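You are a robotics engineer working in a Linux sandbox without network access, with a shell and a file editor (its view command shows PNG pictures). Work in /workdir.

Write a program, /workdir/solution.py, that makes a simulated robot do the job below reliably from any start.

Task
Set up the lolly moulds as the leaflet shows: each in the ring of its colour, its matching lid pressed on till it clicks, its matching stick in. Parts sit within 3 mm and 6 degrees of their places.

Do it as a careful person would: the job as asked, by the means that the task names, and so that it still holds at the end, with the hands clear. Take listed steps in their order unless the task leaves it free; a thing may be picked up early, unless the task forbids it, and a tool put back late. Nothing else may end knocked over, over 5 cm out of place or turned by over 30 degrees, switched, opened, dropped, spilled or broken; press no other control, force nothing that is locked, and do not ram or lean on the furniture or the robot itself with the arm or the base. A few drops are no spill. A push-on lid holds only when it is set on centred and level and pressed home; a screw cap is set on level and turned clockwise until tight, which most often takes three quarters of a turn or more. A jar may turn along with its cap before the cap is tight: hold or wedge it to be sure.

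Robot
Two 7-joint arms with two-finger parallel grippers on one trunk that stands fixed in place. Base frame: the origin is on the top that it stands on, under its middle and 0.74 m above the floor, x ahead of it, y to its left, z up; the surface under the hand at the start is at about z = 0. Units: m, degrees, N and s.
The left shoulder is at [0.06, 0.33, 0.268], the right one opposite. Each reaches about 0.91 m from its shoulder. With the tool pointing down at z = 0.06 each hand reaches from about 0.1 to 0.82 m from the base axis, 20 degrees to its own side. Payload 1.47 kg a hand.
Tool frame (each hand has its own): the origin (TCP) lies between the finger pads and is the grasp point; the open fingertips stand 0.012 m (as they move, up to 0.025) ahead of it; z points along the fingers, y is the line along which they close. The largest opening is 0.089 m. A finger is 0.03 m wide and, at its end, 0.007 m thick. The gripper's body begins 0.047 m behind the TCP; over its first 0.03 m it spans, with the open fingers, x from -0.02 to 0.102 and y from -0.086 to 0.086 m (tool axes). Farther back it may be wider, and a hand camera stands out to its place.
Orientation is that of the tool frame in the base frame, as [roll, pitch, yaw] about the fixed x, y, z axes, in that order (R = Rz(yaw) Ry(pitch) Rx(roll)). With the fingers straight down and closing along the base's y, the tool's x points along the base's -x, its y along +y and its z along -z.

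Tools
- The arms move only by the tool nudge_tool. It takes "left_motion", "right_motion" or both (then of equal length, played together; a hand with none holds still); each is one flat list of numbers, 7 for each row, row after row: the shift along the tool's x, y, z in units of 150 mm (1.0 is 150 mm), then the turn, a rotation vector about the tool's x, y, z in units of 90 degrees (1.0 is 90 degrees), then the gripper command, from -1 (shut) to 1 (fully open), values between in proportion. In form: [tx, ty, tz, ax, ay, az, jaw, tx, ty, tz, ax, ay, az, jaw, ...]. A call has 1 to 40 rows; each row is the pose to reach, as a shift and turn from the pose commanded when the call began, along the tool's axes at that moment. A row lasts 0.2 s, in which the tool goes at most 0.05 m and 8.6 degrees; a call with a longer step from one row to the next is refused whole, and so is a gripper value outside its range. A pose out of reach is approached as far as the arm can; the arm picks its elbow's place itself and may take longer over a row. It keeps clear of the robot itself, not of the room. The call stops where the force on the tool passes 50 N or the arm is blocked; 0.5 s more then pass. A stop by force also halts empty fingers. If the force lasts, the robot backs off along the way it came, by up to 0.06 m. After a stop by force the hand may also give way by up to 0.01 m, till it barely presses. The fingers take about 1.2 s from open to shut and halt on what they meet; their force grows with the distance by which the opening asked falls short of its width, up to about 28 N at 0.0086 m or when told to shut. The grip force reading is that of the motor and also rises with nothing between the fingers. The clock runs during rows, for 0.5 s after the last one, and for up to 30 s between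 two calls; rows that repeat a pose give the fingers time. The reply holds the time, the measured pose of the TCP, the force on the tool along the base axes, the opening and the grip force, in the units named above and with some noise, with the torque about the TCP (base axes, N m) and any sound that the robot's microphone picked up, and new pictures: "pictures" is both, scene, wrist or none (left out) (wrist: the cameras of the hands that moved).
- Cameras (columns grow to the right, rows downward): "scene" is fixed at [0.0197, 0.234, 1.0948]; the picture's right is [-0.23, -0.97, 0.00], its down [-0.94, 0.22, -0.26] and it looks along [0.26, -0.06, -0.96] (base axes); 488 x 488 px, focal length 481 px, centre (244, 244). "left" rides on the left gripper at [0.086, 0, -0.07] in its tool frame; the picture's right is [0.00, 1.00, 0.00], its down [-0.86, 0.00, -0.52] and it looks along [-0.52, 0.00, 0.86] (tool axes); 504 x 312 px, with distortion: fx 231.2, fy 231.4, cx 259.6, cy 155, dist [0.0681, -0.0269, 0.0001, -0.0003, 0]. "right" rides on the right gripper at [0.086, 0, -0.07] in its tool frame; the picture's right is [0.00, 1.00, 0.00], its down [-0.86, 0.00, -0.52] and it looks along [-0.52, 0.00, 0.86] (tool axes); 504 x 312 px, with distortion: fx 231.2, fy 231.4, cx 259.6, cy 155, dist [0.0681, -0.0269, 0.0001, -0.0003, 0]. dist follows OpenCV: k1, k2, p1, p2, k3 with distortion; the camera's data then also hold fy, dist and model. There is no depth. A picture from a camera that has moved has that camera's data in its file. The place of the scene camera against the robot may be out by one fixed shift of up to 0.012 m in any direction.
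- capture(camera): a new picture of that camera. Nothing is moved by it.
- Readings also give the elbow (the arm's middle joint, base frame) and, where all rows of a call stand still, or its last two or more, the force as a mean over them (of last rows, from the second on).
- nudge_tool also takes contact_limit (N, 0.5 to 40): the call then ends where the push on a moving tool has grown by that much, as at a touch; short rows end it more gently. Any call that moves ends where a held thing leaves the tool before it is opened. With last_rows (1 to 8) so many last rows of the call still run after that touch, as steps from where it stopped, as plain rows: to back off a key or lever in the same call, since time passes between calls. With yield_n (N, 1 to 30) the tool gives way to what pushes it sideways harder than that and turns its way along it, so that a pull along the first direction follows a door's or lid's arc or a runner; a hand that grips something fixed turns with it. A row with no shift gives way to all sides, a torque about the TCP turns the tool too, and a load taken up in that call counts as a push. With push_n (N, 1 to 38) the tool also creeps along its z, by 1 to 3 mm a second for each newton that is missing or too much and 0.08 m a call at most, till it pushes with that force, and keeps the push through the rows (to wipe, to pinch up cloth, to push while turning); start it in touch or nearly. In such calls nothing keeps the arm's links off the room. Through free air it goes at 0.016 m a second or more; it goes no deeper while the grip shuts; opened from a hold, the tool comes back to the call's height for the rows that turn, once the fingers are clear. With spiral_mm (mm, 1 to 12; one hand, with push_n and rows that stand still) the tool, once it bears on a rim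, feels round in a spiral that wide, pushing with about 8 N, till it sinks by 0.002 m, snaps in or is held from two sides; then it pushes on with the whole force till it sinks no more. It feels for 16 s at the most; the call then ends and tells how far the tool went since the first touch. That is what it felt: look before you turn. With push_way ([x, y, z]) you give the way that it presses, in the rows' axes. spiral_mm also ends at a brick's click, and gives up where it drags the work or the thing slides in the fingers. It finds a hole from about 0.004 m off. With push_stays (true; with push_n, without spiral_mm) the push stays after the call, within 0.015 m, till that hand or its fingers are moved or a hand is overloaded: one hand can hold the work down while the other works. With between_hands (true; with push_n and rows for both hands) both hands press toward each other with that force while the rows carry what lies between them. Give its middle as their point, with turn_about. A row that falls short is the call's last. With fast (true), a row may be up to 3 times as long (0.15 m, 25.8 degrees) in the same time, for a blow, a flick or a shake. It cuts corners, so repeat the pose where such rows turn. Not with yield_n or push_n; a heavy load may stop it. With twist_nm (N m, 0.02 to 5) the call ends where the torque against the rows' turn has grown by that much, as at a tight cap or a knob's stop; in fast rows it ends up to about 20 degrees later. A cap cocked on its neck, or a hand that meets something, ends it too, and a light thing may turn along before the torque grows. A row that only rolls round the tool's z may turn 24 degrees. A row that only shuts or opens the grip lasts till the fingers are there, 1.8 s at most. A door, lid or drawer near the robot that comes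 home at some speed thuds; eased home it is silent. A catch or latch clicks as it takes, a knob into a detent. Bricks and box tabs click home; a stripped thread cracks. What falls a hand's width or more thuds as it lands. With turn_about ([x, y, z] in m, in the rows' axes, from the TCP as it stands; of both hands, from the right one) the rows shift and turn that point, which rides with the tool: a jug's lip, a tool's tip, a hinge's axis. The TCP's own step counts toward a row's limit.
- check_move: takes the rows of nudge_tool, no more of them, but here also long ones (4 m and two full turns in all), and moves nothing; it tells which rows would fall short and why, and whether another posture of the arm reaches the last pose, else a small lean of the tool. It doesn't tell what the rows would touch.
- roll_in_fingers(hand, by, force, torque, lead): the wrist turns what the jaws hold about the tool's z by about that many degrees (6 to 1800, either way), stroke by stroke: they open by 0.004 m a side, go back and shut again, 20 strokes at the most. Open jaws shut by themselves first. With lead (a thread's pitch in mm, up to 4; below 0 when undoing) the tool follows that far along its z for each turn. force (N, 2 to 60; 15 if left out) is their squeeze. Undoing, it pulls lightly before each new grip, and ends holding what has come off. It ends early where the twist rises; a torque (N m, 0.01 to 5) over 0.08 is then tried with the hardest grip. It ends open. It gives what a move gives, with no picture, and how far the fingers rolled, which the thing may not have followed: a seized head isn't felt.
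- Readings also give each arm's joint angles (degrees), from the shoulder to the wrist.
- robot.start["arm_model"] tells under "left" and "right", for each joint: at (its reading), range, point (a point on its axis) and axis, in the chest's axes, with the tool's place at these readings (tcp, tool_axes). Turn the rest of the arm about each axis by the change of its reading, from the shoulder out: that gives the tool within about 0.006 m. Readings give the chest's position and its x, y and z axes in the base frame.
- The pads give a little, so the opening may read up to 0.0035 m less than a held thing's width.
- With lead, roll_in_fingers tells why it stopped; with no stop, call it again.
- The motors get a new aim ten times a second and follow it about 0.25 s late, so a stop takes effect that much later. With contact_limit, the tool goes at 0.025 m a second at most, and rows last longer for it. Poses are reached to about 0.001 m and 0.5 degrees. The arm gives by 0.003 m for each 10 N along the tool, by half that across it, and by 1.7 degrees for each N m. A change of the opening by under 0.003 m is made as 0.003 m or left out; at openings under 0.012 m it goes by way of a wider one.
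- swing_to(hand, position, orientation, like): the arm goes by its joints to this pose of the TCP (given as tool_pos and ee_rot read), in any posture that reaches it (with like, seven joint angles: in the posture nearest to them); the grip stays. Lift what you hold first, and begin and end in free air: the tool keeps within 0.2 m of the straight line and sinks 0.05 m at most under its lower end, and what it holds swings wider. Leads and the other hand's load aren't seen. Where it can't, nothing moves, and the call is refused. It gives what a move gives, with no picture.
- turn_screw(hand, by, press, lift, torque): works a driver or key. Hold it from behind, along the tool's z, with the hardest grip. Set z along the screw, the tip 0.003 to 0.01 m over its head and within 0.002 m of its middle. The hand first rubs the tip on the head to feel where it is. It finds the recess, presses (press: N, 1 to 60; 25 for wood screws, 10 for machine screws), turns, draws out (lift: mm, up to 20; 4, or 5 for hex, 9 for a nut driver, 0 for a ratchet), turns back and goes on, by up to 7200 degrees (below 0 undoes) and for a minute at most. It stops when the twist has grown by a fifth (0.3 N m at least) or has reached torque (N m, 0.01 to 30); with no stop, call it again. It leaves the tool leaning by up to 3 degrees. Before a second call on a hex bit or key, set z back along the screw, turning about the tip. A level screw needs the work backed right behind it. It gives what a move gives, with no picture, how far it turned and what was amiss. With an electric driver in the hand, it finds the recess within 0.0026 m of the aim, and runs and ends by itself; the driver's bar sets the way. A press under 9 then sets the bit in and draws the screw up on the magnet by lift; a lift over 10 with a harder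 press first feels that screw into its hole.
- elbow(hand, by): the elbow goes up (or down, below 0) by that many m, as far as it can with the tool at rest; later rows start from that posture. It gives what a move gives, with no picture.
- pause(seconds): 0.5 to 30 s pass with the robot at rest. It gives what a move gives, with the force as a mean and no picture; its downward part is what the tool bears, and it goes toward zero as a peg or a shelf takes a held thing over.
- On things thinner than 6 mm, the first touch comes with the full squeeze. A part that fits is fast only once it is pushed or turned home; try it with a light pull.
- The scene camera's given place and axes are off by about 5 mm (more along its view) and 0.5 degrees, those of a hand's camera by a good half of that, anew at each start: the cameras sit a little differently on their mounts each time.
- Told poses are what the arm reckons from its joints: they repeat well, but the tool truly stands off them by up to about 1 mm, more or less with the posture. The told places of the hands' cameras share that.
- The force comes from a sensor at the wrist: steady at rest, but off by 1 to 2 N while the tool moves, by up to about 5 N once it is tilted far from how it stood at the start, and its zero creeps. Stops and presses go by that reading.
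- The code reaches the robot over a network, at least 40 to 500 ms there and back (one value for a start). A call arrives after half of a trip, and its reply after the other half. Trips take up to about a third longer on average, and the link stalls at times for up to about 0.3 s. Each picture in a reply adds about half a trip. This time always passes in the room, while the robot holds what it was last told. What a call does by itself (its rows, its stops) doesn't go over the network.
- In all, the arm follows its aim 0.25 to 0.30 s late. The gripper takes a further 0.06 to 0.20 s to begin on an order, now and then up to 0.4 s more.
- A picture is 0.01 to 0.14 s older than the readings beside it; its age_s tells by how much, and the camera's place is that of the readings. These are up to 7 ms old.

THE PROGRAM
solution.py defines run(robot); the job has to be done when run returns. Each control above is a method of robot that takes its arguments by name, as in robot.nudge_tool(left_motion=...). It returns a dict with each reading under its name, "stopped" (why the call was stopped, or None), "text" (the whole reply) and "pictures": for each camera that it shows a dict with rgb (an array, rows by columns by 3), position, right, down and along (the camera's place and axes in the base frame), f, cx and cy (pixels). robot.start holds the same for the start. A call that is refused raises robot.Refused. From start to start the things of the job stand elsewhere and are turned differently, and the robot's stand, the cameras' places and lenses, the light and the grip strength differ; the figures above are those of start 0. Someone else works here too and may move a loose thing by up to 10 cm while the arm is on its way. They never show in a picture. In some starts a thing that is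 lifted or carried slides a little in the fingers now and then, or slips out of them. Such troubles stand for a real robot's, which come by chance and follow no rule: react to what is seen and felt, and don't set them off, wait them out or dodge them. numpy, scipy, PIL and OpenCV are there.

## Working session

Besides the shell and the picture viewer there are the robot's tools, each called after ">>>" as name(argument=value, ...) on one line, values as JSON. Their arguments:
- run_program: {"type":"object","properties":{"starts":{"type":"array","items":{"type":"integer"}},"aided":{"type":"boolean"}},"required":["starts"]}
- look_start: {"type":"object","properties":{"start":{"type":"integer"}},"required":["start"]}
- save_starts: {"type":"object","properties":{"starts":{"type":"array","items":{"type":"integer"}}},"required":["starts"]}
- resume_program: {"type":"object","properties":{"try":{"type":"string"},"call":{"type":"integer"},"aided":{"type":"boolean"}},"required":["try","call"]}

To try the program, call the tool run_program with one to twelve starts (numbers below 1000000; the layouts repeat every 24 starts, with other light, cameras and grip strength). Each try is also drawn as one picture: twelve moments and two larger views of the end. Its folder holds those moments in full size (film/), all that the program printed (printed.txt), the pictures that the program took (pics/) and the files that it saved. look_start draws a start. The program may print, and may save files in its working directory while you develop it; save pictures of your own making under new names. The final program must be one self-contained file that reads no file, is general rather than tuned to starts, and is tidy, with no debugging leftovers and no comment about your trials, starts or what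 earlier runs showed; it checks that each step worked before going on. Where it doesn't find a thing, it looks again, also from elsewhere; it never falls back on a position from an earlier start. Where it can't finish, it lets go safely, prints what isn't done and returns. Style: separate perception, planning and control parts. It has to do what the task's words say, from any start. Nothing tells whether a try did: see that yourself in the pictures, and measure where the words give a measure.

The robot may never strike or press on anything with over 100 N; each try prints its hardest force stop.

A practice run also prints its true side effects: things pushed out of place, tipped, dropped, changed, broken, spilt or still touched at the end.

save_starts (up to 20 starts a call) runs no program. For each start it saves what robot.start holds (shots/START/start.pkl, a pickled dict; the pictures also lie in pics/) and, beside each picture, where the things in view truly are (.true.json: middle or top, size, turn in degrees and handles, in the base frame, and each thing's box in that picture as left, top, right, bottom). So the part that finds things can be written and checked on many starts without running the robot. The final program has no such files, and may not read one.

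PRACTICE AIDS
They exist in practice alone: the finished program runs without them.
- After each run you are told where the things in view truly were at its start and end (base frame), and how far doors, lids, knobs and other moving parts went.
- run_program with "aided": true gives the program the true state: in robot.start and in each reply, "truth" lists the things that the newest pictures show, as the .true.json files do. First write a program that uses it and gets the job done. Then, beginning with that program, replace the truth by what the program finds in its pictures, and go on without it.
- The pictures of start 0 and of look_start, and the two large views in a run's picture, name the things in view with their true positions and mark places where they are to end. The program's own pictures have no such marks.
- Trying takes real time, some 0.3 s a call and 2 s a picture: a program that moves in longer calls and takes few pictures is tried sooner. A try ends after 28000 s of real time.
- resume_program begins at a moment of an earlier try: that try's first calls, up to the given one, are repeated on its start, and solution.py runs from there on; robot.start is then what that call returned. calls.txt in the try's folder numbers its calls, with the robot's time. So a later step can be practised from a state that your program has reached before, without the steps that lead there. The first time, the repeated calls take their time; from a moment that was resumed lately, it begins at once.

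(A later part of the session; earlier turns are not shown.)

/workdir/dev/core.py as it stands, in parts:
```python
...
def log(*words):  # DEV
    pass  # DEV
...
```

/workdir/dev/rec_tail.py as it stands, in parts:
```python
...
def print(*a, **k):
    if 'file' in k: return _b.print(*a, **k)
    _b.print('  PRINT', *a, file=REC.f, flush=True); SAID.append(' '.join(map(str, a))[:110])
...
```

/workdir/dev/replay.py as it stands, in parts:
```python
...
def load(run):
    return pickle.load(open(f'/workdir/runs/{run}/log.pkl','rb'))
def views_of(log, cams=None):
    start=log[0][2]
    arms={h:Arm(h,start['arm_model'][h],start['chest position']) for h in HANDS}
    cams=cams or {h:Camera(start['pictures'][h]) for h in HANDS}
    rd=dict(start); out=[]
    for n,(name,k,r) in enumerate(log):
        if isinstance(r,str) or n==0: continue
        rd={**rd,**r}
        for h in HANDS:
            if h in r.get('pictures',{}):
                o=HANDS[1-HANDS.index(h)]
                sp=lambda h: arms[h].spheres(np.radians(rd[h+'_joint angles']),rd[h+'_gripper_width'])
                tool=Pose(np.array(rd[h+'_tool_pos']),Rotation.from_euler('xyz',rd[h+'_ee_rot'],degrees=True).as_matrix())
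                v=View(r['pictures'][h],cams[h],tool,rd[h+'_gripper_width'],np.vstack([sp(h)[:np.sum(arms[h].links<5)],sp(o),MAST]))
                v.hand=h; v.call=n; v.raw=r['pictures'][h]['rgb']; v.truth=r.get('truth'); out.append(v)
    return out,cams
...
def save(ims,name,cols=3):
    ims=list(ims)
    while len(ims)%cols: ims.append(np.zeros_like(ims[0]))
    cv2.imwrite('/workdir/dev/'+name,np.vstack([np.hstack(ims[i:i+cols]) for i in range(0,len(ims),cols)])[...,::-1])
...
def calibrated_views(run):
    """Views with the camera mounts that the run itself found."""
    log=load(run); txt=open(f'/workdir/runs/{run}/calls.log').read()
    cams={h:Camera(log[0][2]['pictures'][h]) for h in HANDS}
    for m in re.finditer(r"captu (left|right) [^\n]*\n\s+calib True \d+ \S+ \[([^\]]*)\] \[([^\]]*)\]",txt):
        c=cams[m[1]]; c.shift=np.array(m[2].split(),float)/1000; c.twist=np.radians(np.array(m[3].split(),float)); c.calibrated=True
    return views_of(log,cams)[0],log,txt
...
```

>>> run_program(starts=[41,43,44,30,33,39,24,34], aided=true)

```text
start 41: the program ran to its end; ended at 2042 s after 1030 calls; force stops 0; side effects: none; picture: runs/021_start41/film.png
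truly, at the start (base frame, m): lolly stand middle [0.159, 0.124, 0.021], turned 78.0 degrees; red lolly mould middle [0.208, 0.393, 0.038], turned 179.0 degrees; red lolly stick middle [0.381, -0.119, 0.064], turned -86.0 degrees; orange lolly mould middle [0.431, 0.367, 0.038], turned -95.0 degrees; orange lolly stick middle [0.373, -0.006, 0.064], turned -86.0 degrees; yellow lolly mould middle [0.384, 0.269, 0.038], turned -5.0 degrees; yellow lolly stick middle [0.384, -0.157, 0.064], turned -86.0 degrees; green lolly mould middle [0.276, 0.424, 0.038], turned 177.0 degrees; green lolly stick middle [0.386, -0.195, 0.064], turned -86.0 degrees; blue lolly mould middle [0.178, 0.327, 0.038], turned 125.0 degrees; blue lolly stick middle [0.376, -0.044, 0.064], turned -86.0 degrees; purple lolly mould middle [0.473, 0.257, 0.038], turned -60.0 degrees; purple lolly stick middle [0.378, -0.081, 0.064], turned -86.0 degrees; red mould lid middle [0.211, -0.377, 0.012], turned 139.0 degrees; orange mould lid middle [0.555, -0.098, 0.012], turned 58.0 degrees; yellow mould lid middle [0.306, 0.257, 0.012], turned -114.0 degrees
truly, at the end (base frame, m): 
13 lines; last: Not done: red lid, red stick

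start 43: the program ran to its end; ended at 1456 s after 793 calls; force stops 0; side effects: none; picture: runs/021_start43/film.png
truly, at the start (base frame, m): lolly stand middle [0.272, -0.01, 0.021], turned -91.0 degrees; red lolly stick middle [0.397, -0.236, 0.064], turned -91.0 degrees; orange lolly mould middle [0.341, 0.34, 0.038], turned 5.0 degrees; orange lolly stick middle [0.398, -0.122, 0.064], turned -91.0 degrees; yellow lolly stick middle [0.396, -0.274, 0.064], turned -91.0 degrees; green lolly mould middle [0.412, 0.013, 0.038], turned -172.0 degrees; green lolly stick middle [0.396, -0.312, 0.064], turned -91.0 degrees; blue lolly mould middle [0.3, 0.206, 0.038], turned -35.0 degrees; blue lolly stick middle [0.398, -0.16, 0.064], turned -91.0 degrees; purple lolly mould middle [0.201, 0.215, 0.038], turned -51.0 degrees; purple lolly stick middle [0.397, -0.198, 0.064], turned -91.0 degrees; orange mould lid middle [0.307, -0.348, 0.012], turned 103.0 degrees; green mould lid middle [0.295, -0.249, 0.012], turned 88.0 degrees; purple mould lid middle [0.613, -0.189, 0.012], turned -138.0 degrees; lolly leaflet middle [0.57, 0.198, 0.133], turned -95.0 degrees; stick holder middle [0.397, -0.217, 0.04], turned -91.0 degrees
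truly, at the end (base frame, m): lolly stand middle [0.272, -0.01, 0.021], turned -91.0 degrees; red lolly mould middle [0.308, 0.057, 0.044], turned -8.0 degrees; red lolly stick middle [0.358, -0.089, 0.01], turned 5.0 degrees; orange lolly mould middle [0.307, -0.011, 0.044], turned 34.0 degrees; orange lolly stick middle [0.307, -0.012, 0.079], turned -90.0 degrees; yellow lolly mould middle [0.305, -0.079, 0.044], turned 55.0 degrees; yellow lolly stick middle [0.305, -0.08, 0.079], turned -91.0 degrees; green lolly mould middle [0.24, 0.06, 0.044], turned -134.0 degrees; green lolly stick middle [0.24, 0.06, 0.079], turned 102.0 degrees; blue lolly mould middle [0.238, -0.009, 0.044], turned -71.0 degrees; blue lolly stick middle [0.239, -0.01, 0.079], turned -91.0 degrees; purple lolly mould middle [0.236, -0.076, 0.044], turned -141.0 degrees; purple lolly stick middle [0.397, -0.197, 0.064], turned -150.0 degrees; red mould lid middle [0.308, 0.057, 0.083], turned -59.0 degrees; orange mould lid middle [0.307, -0.011, 0.083], turned -156.0 degrees; yellow mould lid middle [0.305, -0.079, 0.083], turned -69.0 degrees
16 lines; last: Not done: purple lid, red stick, purple stick

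start 44: the program ran to its end; ended at 1078 s after 549 calls; force stops 0; side effects: none; picture: runs/021_start44/film.png
truly, at the start (base frame, m): lolly stand middle [0.384, 0.156, 0.021], turned 177.0 degrees; red lolly stick middle [0.386, -0.11, 0.064], turned -91.0 degrees; orange lolly mould middle [0.426, 0.327, 0.038], turned -175.0 degrees; orange lolly stick middle [0.389, 0.004, 0.064], turned -91.0 degrees; yellow lolly mould middle [0.449, 0.402, 0.038], turned -103.0 degrees; yellow lolly stick middle [0.385, -0.148, 0.064], turned -91.0 degrees; green lolly mould middle [0.164, 0.365, 0.038], turned -120.0 degrees; green lolly stick middle [0.384, -0.186, 0.064], turned -91.0 degrees; blue lolly mould middle [0.237, 0.398, 0.038], turned 160.0 degrees; blue lolly stick middle [0.388, -0.034, 0.064], turned -91.0 degrees; purple lolly mould middle [0.334, 0.348, 0.038], turned 141.0 degrees; purple lolly stick middle [0.387, -0.072, 0.064], turned -91.0 degrees; red mould lid middle [0.185, -0.009, 0.012], turned -172.0 degrees; orange mould lid middle [0.254, -0.293, 0.012], turned 77.0 degrees; yellow mould lid middle [0.401, -0.323, 0.012], turned -33.0 degrees; blue mould lid middle [0.527, -0.063, 0.012], turned 9.0 degrees
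truly, at the end (base frame, m): lolly stand middle [0.383, 0.157, 0.021], turned 178.0 degrees; red lolly mould middle [0.451, 0.121, 0.044], turned 1.0 degrees; red lolly stick middle [0.451, 0.121, 0.079], turned -1.0 degrees; orange lolly mould middle [0.382, 0.123, 0.044], turned 72.0 degrees; orange lolly stick middle [0.383, 0.122, 0.079], turned -77.0 degrees; yellow lolly mould middle [0.313, 0.125, 0.044], turned -132.0 degrees; yellow lolly stick middle [0.314, 0.125, 0.079], turned -3.0 degrees; green lolly mould middle [0.453, 0.188, 0.044], turned 152.0 degrees; green lolly stick middle [0.453, 0.188, 0.079], turned 42.0 degrees; blue lolly mould middle [0.385, 0.191, 0.044], turned -5.0 degrees; blue lolly stick middle [0.385, 0.191, 0.079], turned -61.0 degrees; purple lolly mould middle [0.316, 0.193, 0.044], turned 5.0 degrees; purple lolly stick middle [0.348, 0.165, 0.051], turned 86.0 degrees; red mould lid middle [0.451, 0.121, 0.083], turned -157.0 degrees; orange mould lid middle [0.382, 0.123, 0.083], turned 137.0 degrees; yellow mould lid middle [0.313, 0.125, 0.083], turned 13.0 degrees
12 lines; last: Not done: purple stick

start 30: the program ran to its end; ended at 1360 s after 794 calls; force stops 19, the hardest at 143 N; side effects: none; picture: runs/021_start30/film.png
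truly, at the start (base frame, m): lolly stand middle [0.2, -0.015, 0.021], turned -23.0 degrees; red lolly mould middle [0.301, 0.185, 0.038], turned -130.0 degrees; red lolly stick middle [0.434, -0.151, 0.064], turned -112.0 degrees; orange lolly mould middle [0.166, 0.228, 0.038], turned -22.0 degrees; orange lolly stick middle [0.476, -0.045, 0.064], turned -112.0 degrees; yellow lolly mould middle [0.476, 0.126, 0.038], turned -2.0 degrees; yellow lolly stick middle [0.42, -0.186, 0.064], turned -112.0 degrees; green lolly mould middle [0.397, 0.059, 0.038], turned 53.0 degrees; green lolly stick middle [0.406, -0.221, 0.064], turned -112.0 degrees; blue lolly mould middle [0.218, 0.324, 0.038], turned 77.0 degrees; blue lolly stick middle [0.462, -0.08, 0.064], turned -112.0 degrees; purple lolly mould middle [0.374, 0.204, 0.038], turned 106.0 degrees; purple lolly stick middle [0.448, -0.115, 0.064], turned -112.0 degrees; red mould lid middle [0.019, -0.163, 0.012], turned 11.0 degrees; orange mould lid middle [0.116, -0.19, 0.012], turned 132.0 degrees; yellow mould lid middle [0.474, 0.053, 0.012], turned -84.0 degrees
truly, at the end (base frame, m): lolly stand middle [0.201, -0.015, 0.021], turned -23.0 degrees; red lolly mould middle [0.151, 0.042, 0.044], turned 126.0 degrees; red lolly stick middle [0.434, -0.15, 0.064], turned -111.0 degrees; orange lolly mould middle [0.215, 0.016, 0.044], turned 101.0 degrees; orange lolly stick middle [0.476, -0.044, 0.064], turned -112.0 degrees; yellow lolly mould middle [0.276, -0.009, 0.044], turned -59.0 degrees; yellow lolly stick middle [0.782, -0.121, 0.002], turned 180.0 degrees; green lolly mould middle [0.124, -0.02, 0.044], turned -127.0 degrees; green lolly stick middle [0.124, -0.02, 0.079], turned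 0.0 degrees; blue lolly mould middle [0.188, -0.046, 0.044], turned -74.0 degrees; blue lolly stick middle [0.188, -0.045, 0.079], turned -46.0 degrees; purple lolly mould middle [0.249, -0.073, 0.044], turned 89.0 degrees; purple lolly stick middle [0.25, -0.073, 0.079], turned -37.0 degrees; red mould lid middle [0.346, 0.024, 0.014], turned -109.0 degrees; orange mould lid middle [0.174, -0.002, 0.053], turned 20.0 degrees; yellow mould lid middle [0.276, -0.009, 0.083], turned -101.0 degrees
47 lines; last: Not done: red lid, orange lid, red stick, orange stick, yellow stick

start 33: the program ran to its end; ended at 1738 s after 961 calls; force stops 0; side effects: none; picture: runs/021_start33/film.png
truly, at the start (base frame, m): lolly stand middle [0.187, -0.111, 0.021], turned -19.0 degrees; red lolly mould middle [0.275, 0.045, 0.038], turned 136.0 degrees; red lolly stick middle [0.306, -0.397, 0.064], turned -91.0 degrees; orange lolly mould middle [0.437, -0.009, 0.038], turned 86.0 degrees; orange lolly stick middle [0.308, -0.283, 0.064], turned -91.0 degrees; yellow lolly mould middle [0.421, 0.137, 0.038], turned -89.0 degrees; yellow lolly stick middle [0.306, -0.435, 0.064], turned -91.0 degrees; green lolly mould middle [0.401, -0.084, 0.038], turned 44.0 degrees; green lolly stick middle [0.305, -0.473, 0.064], turned -91.0 degrees; blue lolly mould middle [0.41, -0.172, 0.038], turned -29.0 degrees; blue lolly stick middle [0.308, -0.321, 0.064], turned -91.0 degrees; purple lolly mould middle [0.353, 0.059, 0.038], turned -159.0 degrees; purple lolly stick middle [0.307, -0.359, 0.064], turned -91.0 degrees; red mould lid middle [0.375, -0.61, 0.012], turned 135.0 degrees; orange mould lid middle [0.07, -0.507, 0.012], turned 51.0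 degrees; yellow mould lid middle [0.393, -0.377, 0.012], turned -138.0 degrees
truly, at the end (base frame, m): lolly stand middle [0.187, -0.111, 0.021], turned -19.0 degrees; red lolly mould middle [0.134, -0.057, 0.044], turned -129.0 degrees; red lolly stick middle [0.133, -0.057, 0.079], turned -16.0 degrees; orange lolly mould middle [0.197, -0.079, 0.044], turned 76.0 degrees; orange lolly stick middle [0.241, -0.124, 0.051], turned 66.0 degrees; yellow lolly mould middle [0.262, -0.102, 0.044], turned -107.0 degrees; yellow lolly stick middle [0.262, -0.102, 0.079], turned -88.0 degrees; green lolly mould middle [0.112, -0.121, 0.044], turned 106.0 degrees; green lolly stick middle [0.112, -0.121, 0.079], turned 74.0 degrees; blue lolly mould middle [0.175, -0.143, 0.044], turned -136.0 degrees; blue lolly stick middle [0.176, -0.143, 0.079], turned 79.0 degrees; purple lolly mould middle [0.239, -0.165, 0.044], turned -157.0 degrees; purple lolly stick middle [0.239, -0.166, 0.079], turned -32.0 degrees; red mould lid middle [0.134, -0.057, 0.083], turned -133.0 degrees; orange mould lid middle [0.197, -0.079, 0.083], turned -94.0 degrees; yellow mould lid middle [0.262, -0.102, 0.083], turned -138.0 degrees
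17 lines; last: Not done: orange stick

start 39: the program ran to its end; ended at 2317 s after 1275 calls; force stops 0; side effects: none; picture: runs/021_start39/film.png
truly, at the start (base frame, m): lolly stand middle [0.395, 0.029, 0.021], turned -3.0 degrees; red lolly mould middle [0.347, 0.188, 0.038], turned 91.0 degrees; red lolly stick middle [0.395, -0.219, 0.064], turned -90.0 degrees; orange lolly mould middle [0.163, 0.048, 0.038], turned 63.0 degrees; orange lolly stick middle [0.395, -0.105, 0.064], turned -90.0 degrees; yellow lolly mould middle [0.397, 0.38, 0.038], turned 59.0 degrees; yellow lolly stick middle [0.395, -0.257, 0.064], turned -90.0 degrees; green lolly mould middle [0.237, -0.065, 0.038], turned 88.0 degrees; green lolly stick middle [0.395, -0.295, 0.064], turned -90.0 degrees; blue lolly mould middle [0.095, 0.186, 0.038], turned -3.0 degrees; blue lolly stick middle [0.395, -0.143, 0.064], turned -90.0 degrees; purple lolly mould middle [0.422, 0.151, 0.038], turned 110.0 degrees; purple lolly stick middle [0.395, -0.181, 0.064], turned -90.0 degrees; red mould lid middle [0.142, -0.13, 0.012], turned 164.0 degrees; orange mould lid middle [0.354, -0.377, 0.012], turned 121.0 degrees; yellow mould lid middle [0.255, -0.178, 0.012], turned 36.0 degrees
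truly, at the end (base frame, m): lolly stand middle [0.395, 0.029, 0.021], turned -3.0 degrees; red lolly mould middle [0.329, 0.067, 0.044], turned -59.0 degrees; red lolly stick middle [0.328, 0.037, 0.051], turned 96.0 degrees; orange lolly mould middle [0.396, 0.064, 0.044], turned 34.0 degrees; orange lolly stick middle [0.395, -0.105, 0.064], turned -90.0 degrees; yellow lolly mould middle [0.465, 0.06, 0.044], turned -166.0 degrees; yellow lolly stick middle [0.466, 0.059, 0.079], turned -59.0 degrees; green lolly mould middle [0.326, -0.001, 0.044], turned 104.0 degrees; green lolly stick middle [0.327, -0.001, 0.079], turned 94.0 degrees; blue lolly mould middle [0.394, -0.005, 0.044], turned 84.0 degrees; blue lolly stick middle [0.663, -0.599, 0.01], turned -69.0 degrees; purple lolly mould middle [0.461, -0.009, 0.044], turned 104.0 degrees; purple lolly stick middle [0.462, -0.008, 0.079], turned -30.0 degrees; red mould lid middle [0.329, 0.067, 0.083], turned 72.0 degrees; orange mould lid middle [0.225, -0.101, 0.012], turned 26.0 degrees; yellow mould lid middle [0.465, 0.06, 0.083], turned 51.0 degrees
20 lines; last: Not done: orange lid, red stick, orange stick, blue stick

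start 24: the program ran to its end; ended at 1657 s after 899 calls; force stops 0; side effects: none; picture: runs/021_start24/film.png
truly, at the start (base frame, m): lolly stand middle [0.26, 0.19, 0.021], turned -90.0 degrees; red lolly mould middle [0.416, 0.27, 0.038], turned 172.0 degrees; red lolly stick middle [0.395, -0.019, 0.064], turned -90.0 degrees; orange lolly mould middle [0.458, 0.464, 0.038], turned 90.0 degrees; orange lolly stick middle [0.395, 0.095, 0.064], turned -90.0 degrees; yellow lolly mould middle [0.182, 0.42, 0.038], turned 169.0 degrees; yellow lolly stick middle [0.395, -0.057, 0.064], turned -90.0 degrees; green lolly mould middle [0.469, 0.146, 0.038], turned 57.0 degrees; green lolly stick middle [0.395, -0.095, 0.064], turned -90.0 degrees; blue lolly mould middle [0.264, 0.354, 0.038], turned 23.0 degrees; blue lolly stick middle [0.395, 0.057, 0.064], turned -90.0 degrees; purple lolly mould middle [0.474, 0.351, 0.038], turned 179.0 degrees; purple lolly stick middle [0.395, 0.019, 0.064], turned -90.0 degrees; red mould lid middle [0.263, -0.275, 0.012], turned 49.0 degrees; orange mould lid middle [0.486, 0.018, 0.012], turned 37.0 degrees; yellow mould lid middle [0.151, -0.001, 0.012], turned 118.0 degrees
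truly, at the end (base frame, m): 
17 lines; last: Not done: blue mould, yellow lid, blue lid, red stick, orange stick, yellow stick, blue stick

start 34: the program ran to its end; ended at 880 s after 534 calls; force stops 0; side effects: none; picture: runs/021_start34/film.png
truly, at the start (base frame, m): lolly stand middle [0.247, 0.175, 0.021], turned -76.0 degrees; red lolly mould middle [0.113, 0.503, 0.038], turned 132.0 degrees; red lolly stick middle [0.395, -0.036, 0.064], turned -94.0 degrees; orange lolly mould middle [0.157, 0.605, 0.038], turned -165.0 degrees; orange lolly stick middle [0.403, 0.078, 0.064], turned -94.0 degrees; yellow lolly mould middle [0.405, 0.415, 0.038], turned -112.0 degrees; yellow lolly stick middle [0.393, -0.074, 0.064], turned -94.0 degrees; green lolly mould middle [0.38, 0.49, 0.038], turned -89.0 degrees; green lolly stick middle [0.39, -0.112, 0.064], turned -94.0 degrees; blue lolly mould middle [0.214, 0.384, 0.038], turned -123.0 degrees; blue lolly stick middle [0.4, 0.04, 0.064], turned -94.0 degrees; purple lolly mould middle [0.33, 0.338, 0.038], turned -92.0 degrees; purple lolly stick middle [0.398, 0.002, 0.064], turned -94.0 degrees; red mould lid middle [0.205, -0.003, 0.012], turned -172.0 degrees; orange mould lid middle [0.307, -0.131, 0.012], turned -155.0 degrees; yellow mould lid middle [0.399, 0.221, 0.012], turned 151.0 degrees
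truly, at the end (base frame, m): lolly stand middle [0.247, 0.175, 0.021], turned -76.0 degrees; red lolly mould middle [0.264, 0.249, 0.044], turned 62.0 degrees; red lolly stick middle [0.264, 0.249, 0.079], turned -132.0 degrees; orange lolly mould middle [0.28, 0.184, 0.044], turned 90.0 degrees; orange lolly stick middle [0.403, 0.078, 0.064], turned -91.0 degrees; yellow lolly mould middle [0.296, 0.117, 0.044], turned 127.0 degrees; yellow lolly stick middle [0.296, 0.116, 0.079], turned -90.0 degrees; green lolly mould middle [0.197, 0.233, 0.044], turned 45.0 degrees; green lolly stick middle [0.198, 0.233, 0.079], turned 156.0 degrees; blue lolly mould middle [0.214, 0.166, 0.044], turned 117.0 degrees; blue lolly stick middle [0.214, 0.167, 0.079], turned -41.0 degrees; purple lolly mould middle [0.231, 0.1, 0.044], turned 38.0 degrees; purple lolly stick middle [0.232, 0.1, 0.079], turned 97.0 degrees; red mould lid middle [0.264, 0.249, 0.083], turned -83.0 degrees; orange mould lid middle [0.546, 0.186, 0.012], turned 89.0 degrees; yellow mould lid middle [0.296, 0.117, 0.083], turned 150.0 degrees
10 lines; last: Not done: orange lid, orange stick
```

```bash
cd /workdir && cat > dev/sum2.sh <<'E'
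#!/bin/bash
for d in $(ls -d /workdir/runs/$1_start${4:-*} | sort -t t -k3 -n); do echo "## $(basename $d)"; grep -E "PRINT|no route|fallen|special \(|Traceback" $d/calls.log | sed -e "s/^ *//; s/PRINT //; s/[(),']//g; s/  */ /g; s/\[ /[/g; s/; the commanded.*//; s/special/sp/" | awk '/^fallen/{f=$0;next} {if(f)print f; f=""; print}' | uniq | cut -c1-${2:-90} | head -${3:-40}; done
E
chmod +x dev/sum2.sh; dev/sum2.sh 021 100 42 30
```

```text
## 021_start30
yellow mould: it is not where it was
yellow mould: TESTDROP [0.483 0.222 0.225]
fallen mould yellow [471.6 100.6 19. ] [-0.88 -0.48 0.05] 87
sp mould yellow [0.505 0.118 0.017] left 0 -45 True
sp mould orange [0.167 0.229 -0. ] left 0 20 True
orange mould: TESTDROP [0.181 0.171 0.221]
fallen mould orange [284.8 209.2 18. ] [0.95 0.29 0.08] 86
sp mould orange [0.249 0.198 0.015] left 0 -35 True
sp mould blue [0.219 0.326 -0. ] left 0 20 True
yellow lid: something has been moved
sp lid red [0.02 -0.163 0. ] right -1 0 True
no route right [16. 10. -6. 47. 1. 123. -0.] [-141. 41. -140. 152. -153. -65. -1.] [0.058 0.037]
no route right [16. 10. -6. 47. 1. 123. -0.] [-138. 39. -142. 151. -154. -64. 16.] [0.058 0.036]
no route right [16. 10. -6. 47. 1. 123. -0.] [-140. 40. -141. 152. -153. -64. -150.] [0.058 0.034]
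no route right [16. 10. -6. 47. 1. 123. -0.] [-138. 39. -142. 151. -154. -64. 92.] [0.058 0.047]
no route right [16. 10. -6. 47. 1. 123. -0.] [-140. 41. -141. 152. -153. -65. -106.] [0.058 0.035]
no route right [16. 10. -6. 47. 1. 123. -0.] [-136. 38. -143. 151. -155. -63. 78.] [0.058 0.039]
red lid: there was no clear way for the arm
sp lid red [0.02 -0.163 0. ] right 1 0 True
red lid: TESTDROP [0.021 -0.162 0.184]
fallen lid red [-21.2 -155.3 14.7] [0.24 -0.48 -0.84] 147
sp lid red [-0.024 -0.149 0.025] right -1 140 False
fallen lid red [408.4 118. 15.2] [-0.43 0.37 -0.82] 145
sp lid red [0.413 0.114 0.025] right 0 110 False
fallen lid red [369.3 85.4 12. ] [-0. -0. -1.] 180
sp lid red [0.369 0.085 0.024] left 0 140 False
fallen lid red [384.1 52.2 15.8] [-0. 0.59 -0.81] 144
sp lid red [0.384 0.045 0.025] left 0 -80 False
red lid: stopped in row 6 left hand: the held thing left the tool
fallen lid red [345.8 23.4 15.2] [-0.07 0.56 -0.83] 146
sp lid orange [0.117 -0.189 -0. ] right 1 0 True
orange lid: TESTDROP [0.181 0.009 0.182]
fallen lid orange [174.7 -2.1 55.8] [0.17 0.02 -0.99] 170
orange lid: out of reach for now
green lid: TESTDROP [0.395 -0.334 0.185]
sp lid blue [0.224 -0.388 0. ] right 1 0 True
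orange lid: out of reach for now
red lid: out of reach for now
orange lid: out of reach for now
red lid: out of reach for now
green stick: TESTDROP [0.274 -0.063 0.244]
fallen stick green [502.3 63. 10. ] [-0.86 -0.51 0. ] 90
```

```bash
cd /workdir && dev/sum2.sh 021 130 62 30 | tail -20; grep -n "passed\|NOTE" runs/021_start30/calls.log | head -3 | cut -c1-200; n=$(grep -n "force on the tool" runs/021_start30/calls.log | head -1 | cut -d: -f1); sed -n "$((n-14)),$((n+14))p" runs/021_start30/calls.log | cut -c1-210
```

```text
sp stick green [0.545 0.089 0.01 ] left 0 65 True
green stick: the stand is not where it was
fallen stick green [437.5 127.9 10.2] [-0.26 -0.97 -0.01] 90
sp stick green [0.45 0.176 0.011] left 0 -35 True
yellow stick: it did not go in
yellow stick: something is in the way
fallen stick yellow [780. -120.8 10.3] [-0.1 -0.99 -0.02] 91
yellow stick: stopped right hand: the force on the tool passed its limit at 68 N the readings are from after the stop
sp stick yellow [0.785 -0.072 0.011] right 0 -35 True
yellow stick: stopped right hand: the force on the tool passed its limit at 62 N the readings are from after the stop
sp stick yellow [0.785 -0.072 0.011] right 0 55 True
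yellow stick: stopped right hand: the force on the tool passed its limit at 64 N the readings are from after the stop
sp stick yellow [0.785 -0.072 0.011] right 0 -65 True
yellow stick: stopped right hand: the force on the tool passed its limit at 51 N the readings are from after the stop
sp stick yellow [0.785 -0.072 0.011] right 0 -35 True
swing failed right [7. 36. 5. 78. 15. 57. -37.] [-4. 47. 10. 66. 31. 66. -71.] [-5. 45. 12. 70. 29. 63. -71.]
yellow stick: stopped right hand: the force on the tool passed its limit at 78 N the readings are from after the stop
sp stick yellow [0.785 -0.072 0.011] right 0 55 True
yellow stick: stopped right hand: the force on the tool passed its limit at 64 N the readings are from after the stop
blue stick: TESTDROP [0.462 -0.079 0.242]
121:  NOTE call 65 114.8  {'heard': 'thud'}
268:  NOTE call 139 234.3  {'heard': 'thud'}
453:  NOTE call 224 384.0  {'heard': 'thud'}
668 None cpu0.0 captu right {'camera': 'right'} None None None   
669 1123.2 cpu0.0 swing right {} [0.3403, -0.2, 0.2998] 0.0277 [0.6, 0.1, -0.2]   
670 None cpu0.0 captu right {'camera': 'right'} None None None   
      placed ('stick', 'yellow') [0. 0. 0.] 0.0 72
      anyhow ('stick', 'yellow') 0.33 [ 778. -126.    5.] 79 0.88 0.71 228
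      anyhow ('stick', 'yellow') 0.33 [291. -68.  14.] 95 0.78 0.0 0
      anyhow ('stick', 'yellow') 0.33 [290. -67.  10.] 91 0.77 0.0 0
      anyhow ('stick', 'yellow') 0.5 [ 784. -123.    1.] 82 0.91 0.72 232
      anyhow ('stick', 'yellow') 0.5 [291. -70.  22.] 96 0.88 0.0 0
      fallen ('stick', 'yellow') [ 780.  -120.8   10.3] [-0.1  -0.99 -0.02] 91
671 1128.2 cpu1.8 swing right {} [0.6837, -0.1489, 0.1402] 0.0277 [0.4, 0.1, -0.6]   
672 None cpu0.0 captu right {'camera': 'right'} None None None   
673 1129.9 cpu0.1 swing right {} [0.6837, -0.1486, 0.2413] 0.0277 [0.7, 0.3, -0.2]   
674 1132.5 cpu0.0 swing right {} [0.6834, -0.1488, 0.2402] 0.0277 [-0.5, 0.6, -0.4]   
675 1133.7 cpu0.0 swing right {} [0.6878, -0.1437, 0.2034] 0.0277 [0.4, -0.1, -2.3] stopped (right hand): the force on the tool passed its limit at 68 N (the readings are from after the stop) {'stops so far': '
  NOTE call 675 1133.7 stopped (right hand): the force on the tool passed its limit at 68 N (the readings are from after the stop) {'stops so far': '1, the hardest at 68 N'}
  PRINT yellow stick: stopped (right hand): the force on the tool passed its limit at 68 N (the readings are from after the stop); the commanded pose is now the measured one
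676 1135.3 cpu0.0 pause right {'seconds': 1.0} [0.6884, -0.1435, 0.2055] 0.0277 [0.6, 0.1, -0.5]  {'stops so far': '1, the hardest at 68 N'} 
      == ('stick', 'yellow') [785. -72.  11.] Plan(cost=np.float64(6.058814614430772), hand='right', grasp=Grasp(tip=0.08, width=0.013, tilt=np.float64(-0.6108652381980153), aside=0.007, depth=0.0, seats=True, 
      special ('stick', 'yellow') [ 0.785 -0.072  0.011] right 0 -35 True
677 1137.3 cpu0.5 swing right {} [0.6945, -0.1497, 0.1925] 0.0277 [-0.1, 0.4, -0.3] stopped (right hand): the force on the tool passed its limit at 62 N (the readings are from after the stop) {'stops so far': '
  NOTE call 677 1137.3 stopped (right hand): the force on the tool passed its limit at 62 N (the readings are from after the stop) {'stops so far': '2, the hardest at 68 N'}
  PRINT yellow stick: stopped (right hand): the force on the tool passed its limit at 62 N (the readings are from after the stop); the commanded pose is now the measured one
678 1138.9 cpu0.0 pause right {'seconds': 1.0} [0.6948, -0.1498, 0.1929] 0.0277 [0.1, 0.1, -0.2]  {'stops so far': '2, the hardest at 68 N'} 
      == ('stick', 'yellow') [785. -72.  11.] Plan(cost=np.float64(7.009702483929269), hand='right', grasp=Grasp(tip=0.08, width=0.013, tilt=np.float64(0.9599310885968813), aside=0.007, depth=0.0, seats=True, s
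      special ('stick', 'yellow') [ 0.785 -0.072  0.011] right 0 55 True
679 1141.4 cpu1.1 swing right {} [0.6924, -0.1245, 0.1885] 0.0277 [0.1, -0.3, -1.6] stopped (right hand): the force on the tool passed its limit at 64 N (the readings are from after the stop) {'stops so far': '
  NOTE call 679 1141.4 stopped (right hand): the force on the tool passed its limit at 64 N (the readings are from after the stop) {'stops so far': '3, the hardest at 68 N'}
  PRINT yellow stick: stopped (right hand): the force on the tool passed its limit at 64 N (the readings are from after the stop); the commanded pose is now the measured one
```

```bash
cd /workdir && n=$(grep -n "yellow stick: it did not go in" runs/021_start30/calls.log | head -1 | cut -d: -f1); sed -n "$((n-18)),$((n+32))p" runs/021_start30/calls.log | grep -v "glide err" | cut -c1-190; cat > dev/pics.py <<'E'
from replay import *
run=sys.argv[1]; log=load(run); ims=[]
for n in map(int,sys.argv[2:]):
    while not (isinstance(log[n][2],dict) and log[n][2].get('pictures')): n+=1
    im=np.ascontiguousarray(list(log[n][2]['pictures'].values())[-1]['rgb']); cv2.putText(im,str(n),(3,14),0,0.5,(255,0,255),1); ims.append(im)
save(ims,'a.png',min(3,len(ims)) if len(ims)!=4 else 2)
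E
cd dev; python3 pics.py 021_start30 668 670 672
```

```text
627 1027.5 cpu0.0 nudge right {'right_motion': 10, 'contact_limit': 4.0} [0.4201, -0.1861, 0.1112] 0.031 [0.2, -0.3, -0.2]   
      feel err [-0.1 -0.3 -0. ] [ 0.1 -0.1 -0. ]
628 1028.9 cpu0.0 nudge right {'right_motion': 1} [0.42, -0.1861, 0.1112] 0.013 [0.2, -0.1, -0.2]   
      held 0.013 [ 0.3  0.  97.2] [ 0. -0.]
629 1030.6 cpu0.0 nudge right {'right_motion': 5} [0.4202, -0.1857, 0.2431] 0.013 [0.4, 0.2, -0.5]   
630 1032.5 cpu0.2 swing right {} [0.2663, -0.0447, 0.2421] 0.013 [0.2, 0.2, -0.4]   
      stroke right 0.3 [ 49. -24.   4. 137.   2.  66. -23.]
631 None cpu0.0 captu right {'camera': 'right'} None None None   
      load ('stick', 'yellow') [1.  0.2 0.6] [-0.7 -0.1  0. ] 0.85 54 
      stand [0.6 1.1 0. ] 0.86 299
      base ('lid', 'yellow') [0. 0. 0.] 0.0 26 to ring [-0.2  1.5]
632 1034.1 cpu0.1 nudge right {'right_motion': 3} [0.2772, -0.0091, 0.2029] 0.013 [0.2, 0.2, -0.8]   
633 1036.0 cpu0.0 nudge right {'right_motion': 21, 'contact_limit': 4.0} [0.2781, -0.0088, 0.1872] 0.013 [0.4, 0.0, 0.3] stopped in row 6 (right hand): TOUCH  
      feel err [ 1.1 -0.1 64. ] [-0.1  0.1 -0.2]
      high 61.0
634 1053.3 cpu0.0 nudge right {'right_motion': 5, 'push_n': 8, 'spiral_mm': 5} [0.2797, -0.0031, 0.1849] 0.013 [-2.2, -0.4, 7.5]  {'the right tool went since the first touch': [0.0016, 0.004
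  PRINT yellow stick: it did not go in
635 1054.9 cpu0.0 pause right {'seconds': 1.0} [0.2801, -0.0034, 0.185] 0.013 [-1.5, -0.6, 7.4]   
636 1056.2 cpu0.0 nudge right {'right_motion': 3} [0.2684, -0.0438, 0.2381] 0.013 [0.2, 0.2, -0.4]   
637 1057.9 cpu0.2 swing right {} [0.2526, -0.0331, 0.2425] 0.013 [0.8, -0.2, -0.5]   
      stroke right 0.39 [ 64. -23.  -6. 137.  -3.  66.  14.]
638 None cpu0.0 captu right {'camera': 'right'} None None None   
      load ('stick', 'yellow') [-4.4 -0.6 -1.5] [3.2 0.1 0.1] 0.8 49 SLID
      stand [-0.  -0.1  0. ] 0.86 305
      base ('lid', 'yellow') [0. 0. 0.] 0.0 28 to ring [-0.2  1.5]
639 1059.5 cpu0.1 nudge right {'right_motion': 3} [0.2762, -0.0101, 0.2017] 0.013 [-0.2, 0.1, -0.3]   
640 1061.4 cpu0.0 nudge right {'right_motion': 21, 'contact_limit': 4.0} [0.2764, -0.0092, 0.1852] 0.013 [0.6, 0.0, 0.1] stopped in row 7 (right hand): TOUCH  
      feel err [ 0.1  0.7 63.4] [-0.2 -0.  -0.2]
      high 60.4
641 1078.6 cpu0.0 nudge right {'right_motion': 5, 'push_n': 8, 'spiral_mm': 5} [0.2757, -0.0036, 0.1796] 0.013 [-0.1, -0.9, 6.5]  {'the right tool went since the first touch': [-0.0013, 0.00
  PRINT yellow stick: it did not go in
642 1080.2 cpu0.0 pause right {'seconds': 1.0} [0.2758, -0.0035, 0.1796] 0.013 [0.1, -0.6, 6.2]   
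643 1081.5 cpu0.0 nudge right {'right_motion': 3} [0.2504, -0.0356, 0.2365] 0.013 [0.7, 0.2, -0.6]   
644 1083.8 cpu0.2 swing right {} [0.2864, -0.0433, 0.2404] 0.013 [0.6, 0.1, -0.7]   
      stroke right 0.36 [ 58. -23.  -7. 137.  -0.  63. -53.]
645 None cpu0.0 captu right {'camera': 'right'} None None None   
      load ('stick', 'yellow') [-0.4  0.4  0.3] [ 0.3 -0.   0. ] 0.27 48 
      stand [-0.1  0.1  0. ] 0.95 330
      base ('lid', 'yellow') [-0.  -0.3  0. ] 1.0 24 to ring [-0.2  1.2]
646 1085.3 cpu0.1 nudge right {'right_motion': 3} [0.2778, -0.0108, 0.2015] 0.013 [0.2, 0.2, -0.7]   
647 1087.6 cpu0.0 nudge right {'right_motion': 21, 'contact_limit': 4.0} [0.278, -0.0094, 0.1798] 0.013 [0.3, 0.2, 0.4] stopped in row 8 (right hand): TOUCH  
      feel err [ 0.6  1.  58. ] [-0.3 -0.2 -0. ]
      high 55.0
  PRINT yellow stick: it did not go in
648 1089.2 cpu0.0 pause right {'seconds': 1.0} [0.278, -0.0093, 0.1798] 0.013 [0.3, 0.2, 0.1]   
```

View /workdir/runs/021_start30/film.png

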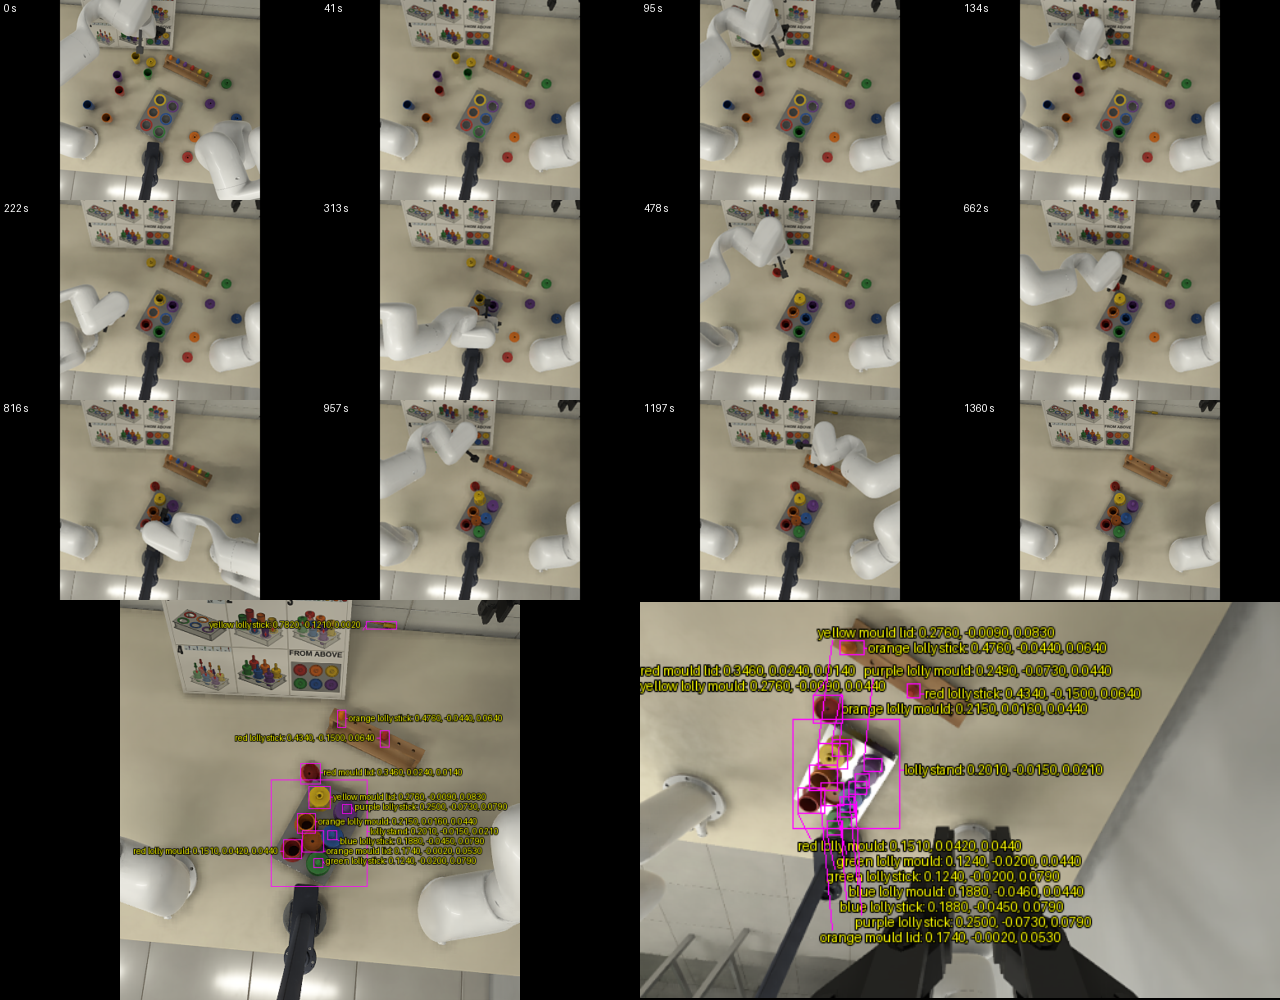

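```bash
cd /workdir/dev && cat > t1.py <<'E'
from replay import *
vs,log,txt=calibrated_views('021_start30')
ims=[]
for v in vs:
    if v.call in (626,631,638,645):
        print(v.call,[ (t['name'],{k:x for k,x in t.items() if k not in('name','box')}) for t in v.truth if 'yellow' in t['name']])
        ims.append(cv2.resize(v.raw[60:280,130:390],None,fx=2.4,fy=2.4,interpolation=cv2.INTER_CUBIC))
save(ims,'a.png',2)
for n in (633,634,640,641): print(log[n][2]['text'][:700].replace('\n',' | ') if n==634 else '', log[n][2]['right_moment'])
E
python3 t1.py; grep -h "^      high" ../runs/01[6-8]*/calls.log ../runs/021*/calls.log | awk '{print int($2/5)*5}' | sort -n | uniq -c; grep -B8 -A3 "placed ('lid', 'yellow')" ../runs/021_start30/calls.log | cut -c1-150 | tail -14
```

```text
626 [('yellow lolly mould', {'centre': [0.278, -0.01, 0.046], 'size': [0.042, 0.042, 0.075], 'yaw': -68.0, 'tilt': 18, 'foot_top_z': [0.004, 0.088]}), ('yellow lolly stick', {'centre': [0.42, -0.186, 0.064], 'size': [0.02, 0.02, 0.099], 'yaw': -112.0, 'tilt': 0, 'foot_top_z': [0.014, 0.113]}), ('yellow mould lid', {'centre': [0.289, -0.005, 0.084], 'size': [0.05, 0.048, 0.024], 'yaw': -109.0, 'tilt': 18, 'foot_top_z': [0.062, 0.106]})]
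631 [('yellow lolly mould', {'centre': [0.278, -0.01, 0.046], 'size': [0.042, 0.042, 0.075], 'yaw': -68.0, 'tilt': 18, 'foot_top_z': [0.004, 0.088]}), ('yellow lolly stick', {'centre': [0.266, -0.045, 0.194], 'size': [0.02, 0.02, 0.099], 'yaw': -82.0, 'tilt': 0, 'foot_top_z': [0.145, 0.244]}), ('yellow mould lid', {'centre': [0.289, -0.005, 0.084], 'size': [0.05, 0.048, 0.024], 'yaw': -109.0, 'tilt': 18, 'foot_top_z': [0.062, 0.106]})]
638 [('yellow lolly mould', {'centre': [0.276, -0.011, 0.045], 'size': [0.042, 0.042, 0.075], 'yaw': -59.0, 'tilt': 10, 'foot_top_z': [0.005, 0.086]}), ('yellow lolly stick', {'centre': [0.251, -0.035, 0.195], 'size': [0.02, 0.02, 0.099], 'yaw': -111.0, 'tilt': 5, 'foot_top_z': [0.144, 0.245]}), ('yellow mould lid', {'centre': [0.282, -0.008, 0.085], 'size': [0.05, 0.048, 0.024], 'yaw': -100.0, 'tilt': 10, 'foot_top_z': [0.067, 0.102]})]
645 [('yellow lolly mould', {'centre': [0.276, -0.01, 0.044], 'size': [0.042, 0.042, 0.075], 'yaw': -59.0, 'tilt': 0, 'foot_top_z': [0.006, 0.081]}), ('yellow lolly stick', {'centre': [0.287, -0.047, 0.194], 'size': [0.02, 0.02, 0.099], 'yaw': -50.0, 'tilt': 13, 'foot_top_z': [0.143, 0.245]}), ('yellow mould lid', {'centre': [0.276, -0.01, 0.083], 'size': [0.05, 0.048, 0.024], 'yaw': -101.0, 'tilt': 0, 'foot_top_z': [0.071, 0.095]})]
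 [0.01, 0.08, 0.0]
time: 1053.3 | left_tool_pos: [0.4747, 0.241, 0.5522] | left_ee_rot: [-180.0, -0.1, -12.3] | left_ft_force: [-0.1, 0.0, 0.5] | left_mean force: [-0.14, 0.03, 0.62] | left_moment: [-0.04, -0.01, 0.01] | left_gripper_width: 0.0277 | left_finger_force: 0.1 | left_joint angles: [14.8, 9.9, -3.7, 47.2, 0.8, 122.8, -0.6] | left_elbow: [0.1601, 0.307, 0.5479] | right_tool_pos: [0.2797, -0.0031, 0.1849] | right_ee_rot: [-179.9, -0.1, 74.9] | right_ft_force: [-2.2, -0.4, 7.5] | right_mean force: [-0.62, -0.19, 7.35] | right_moment: [-0.11, 0.31, -0.01] | right_gripper_width: 0.013 | right_finger_force: 27.7 | right_joint angles: [49.1, -11.6, 6.7, 136.6, 1.8, 54.8, -20.2] | right_elbow: [0.0501, -0.3318, 0.5659] | right joints allow a tu [-0.11, 0.31, -0.01]
 [-0.01, 0.12, 0.0]
 [-0.16, 0.18, 0.0]
    729 0
      5 5
      1 55
      2 60
      high 1.5
200 340.3 cpu0.0 nudge left {'left_motion': 5, 'push_n': 26} [0.2792, -0.0128, 0.1111] 0.0158 [-2.8, 3.6, 25.2]  {'heard': 'snap'} 
201 342.5 cpu0.0 nudge left {'left_motion': 1} [0.279, -0.0125, 0.1114] 0.0313 [0.0, -0.4, 0.3]   
202 343.7 cpu0.0 nudge left {'left_motion': 3} [0.2453, -0.0132, 0.1716] 0.0313 [0.2, -0.2, 0.3]   
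      glide err [ -2.5   3.4 -13.5] [0.1 0.3 0.1]
203 344.6 cpu0.0 nudge left {'left_motion': 1} [0.2489, -0.0169, 0.1853] 0.0313 [-0.3, 0.0, 0.2]   
      glide err [ 1.1 -0.3  0.2] [ 0.2 -0.   0. ]
204 None cpu0.0 captu left {'camera': 'left'} None None None   
      placed ('lid', 'yellow') [ 0.4 -0.9  0. ] 1.0 49
      == ('lid', 'red') [  20. -163.    0.] Plan(cost=np.float64(8.678796703304744), hand='right', grasp=Grasp(tip=0.0147, width=0.016, tilt=0.0, asid
      special ('lid', 'red') [ 0.02  -0.163  0.   ] right -1 0 True
205 348.4 cpu0.9 swing left {} [0.4743, 0.2422, 0.5526] 0.0313 [-0.1, -0.3, 0.3]    LIKE-OFF [ 12.  10.   0.  47.   0. 123.   0.] [16.2, 9.7, -5.6, 47
```

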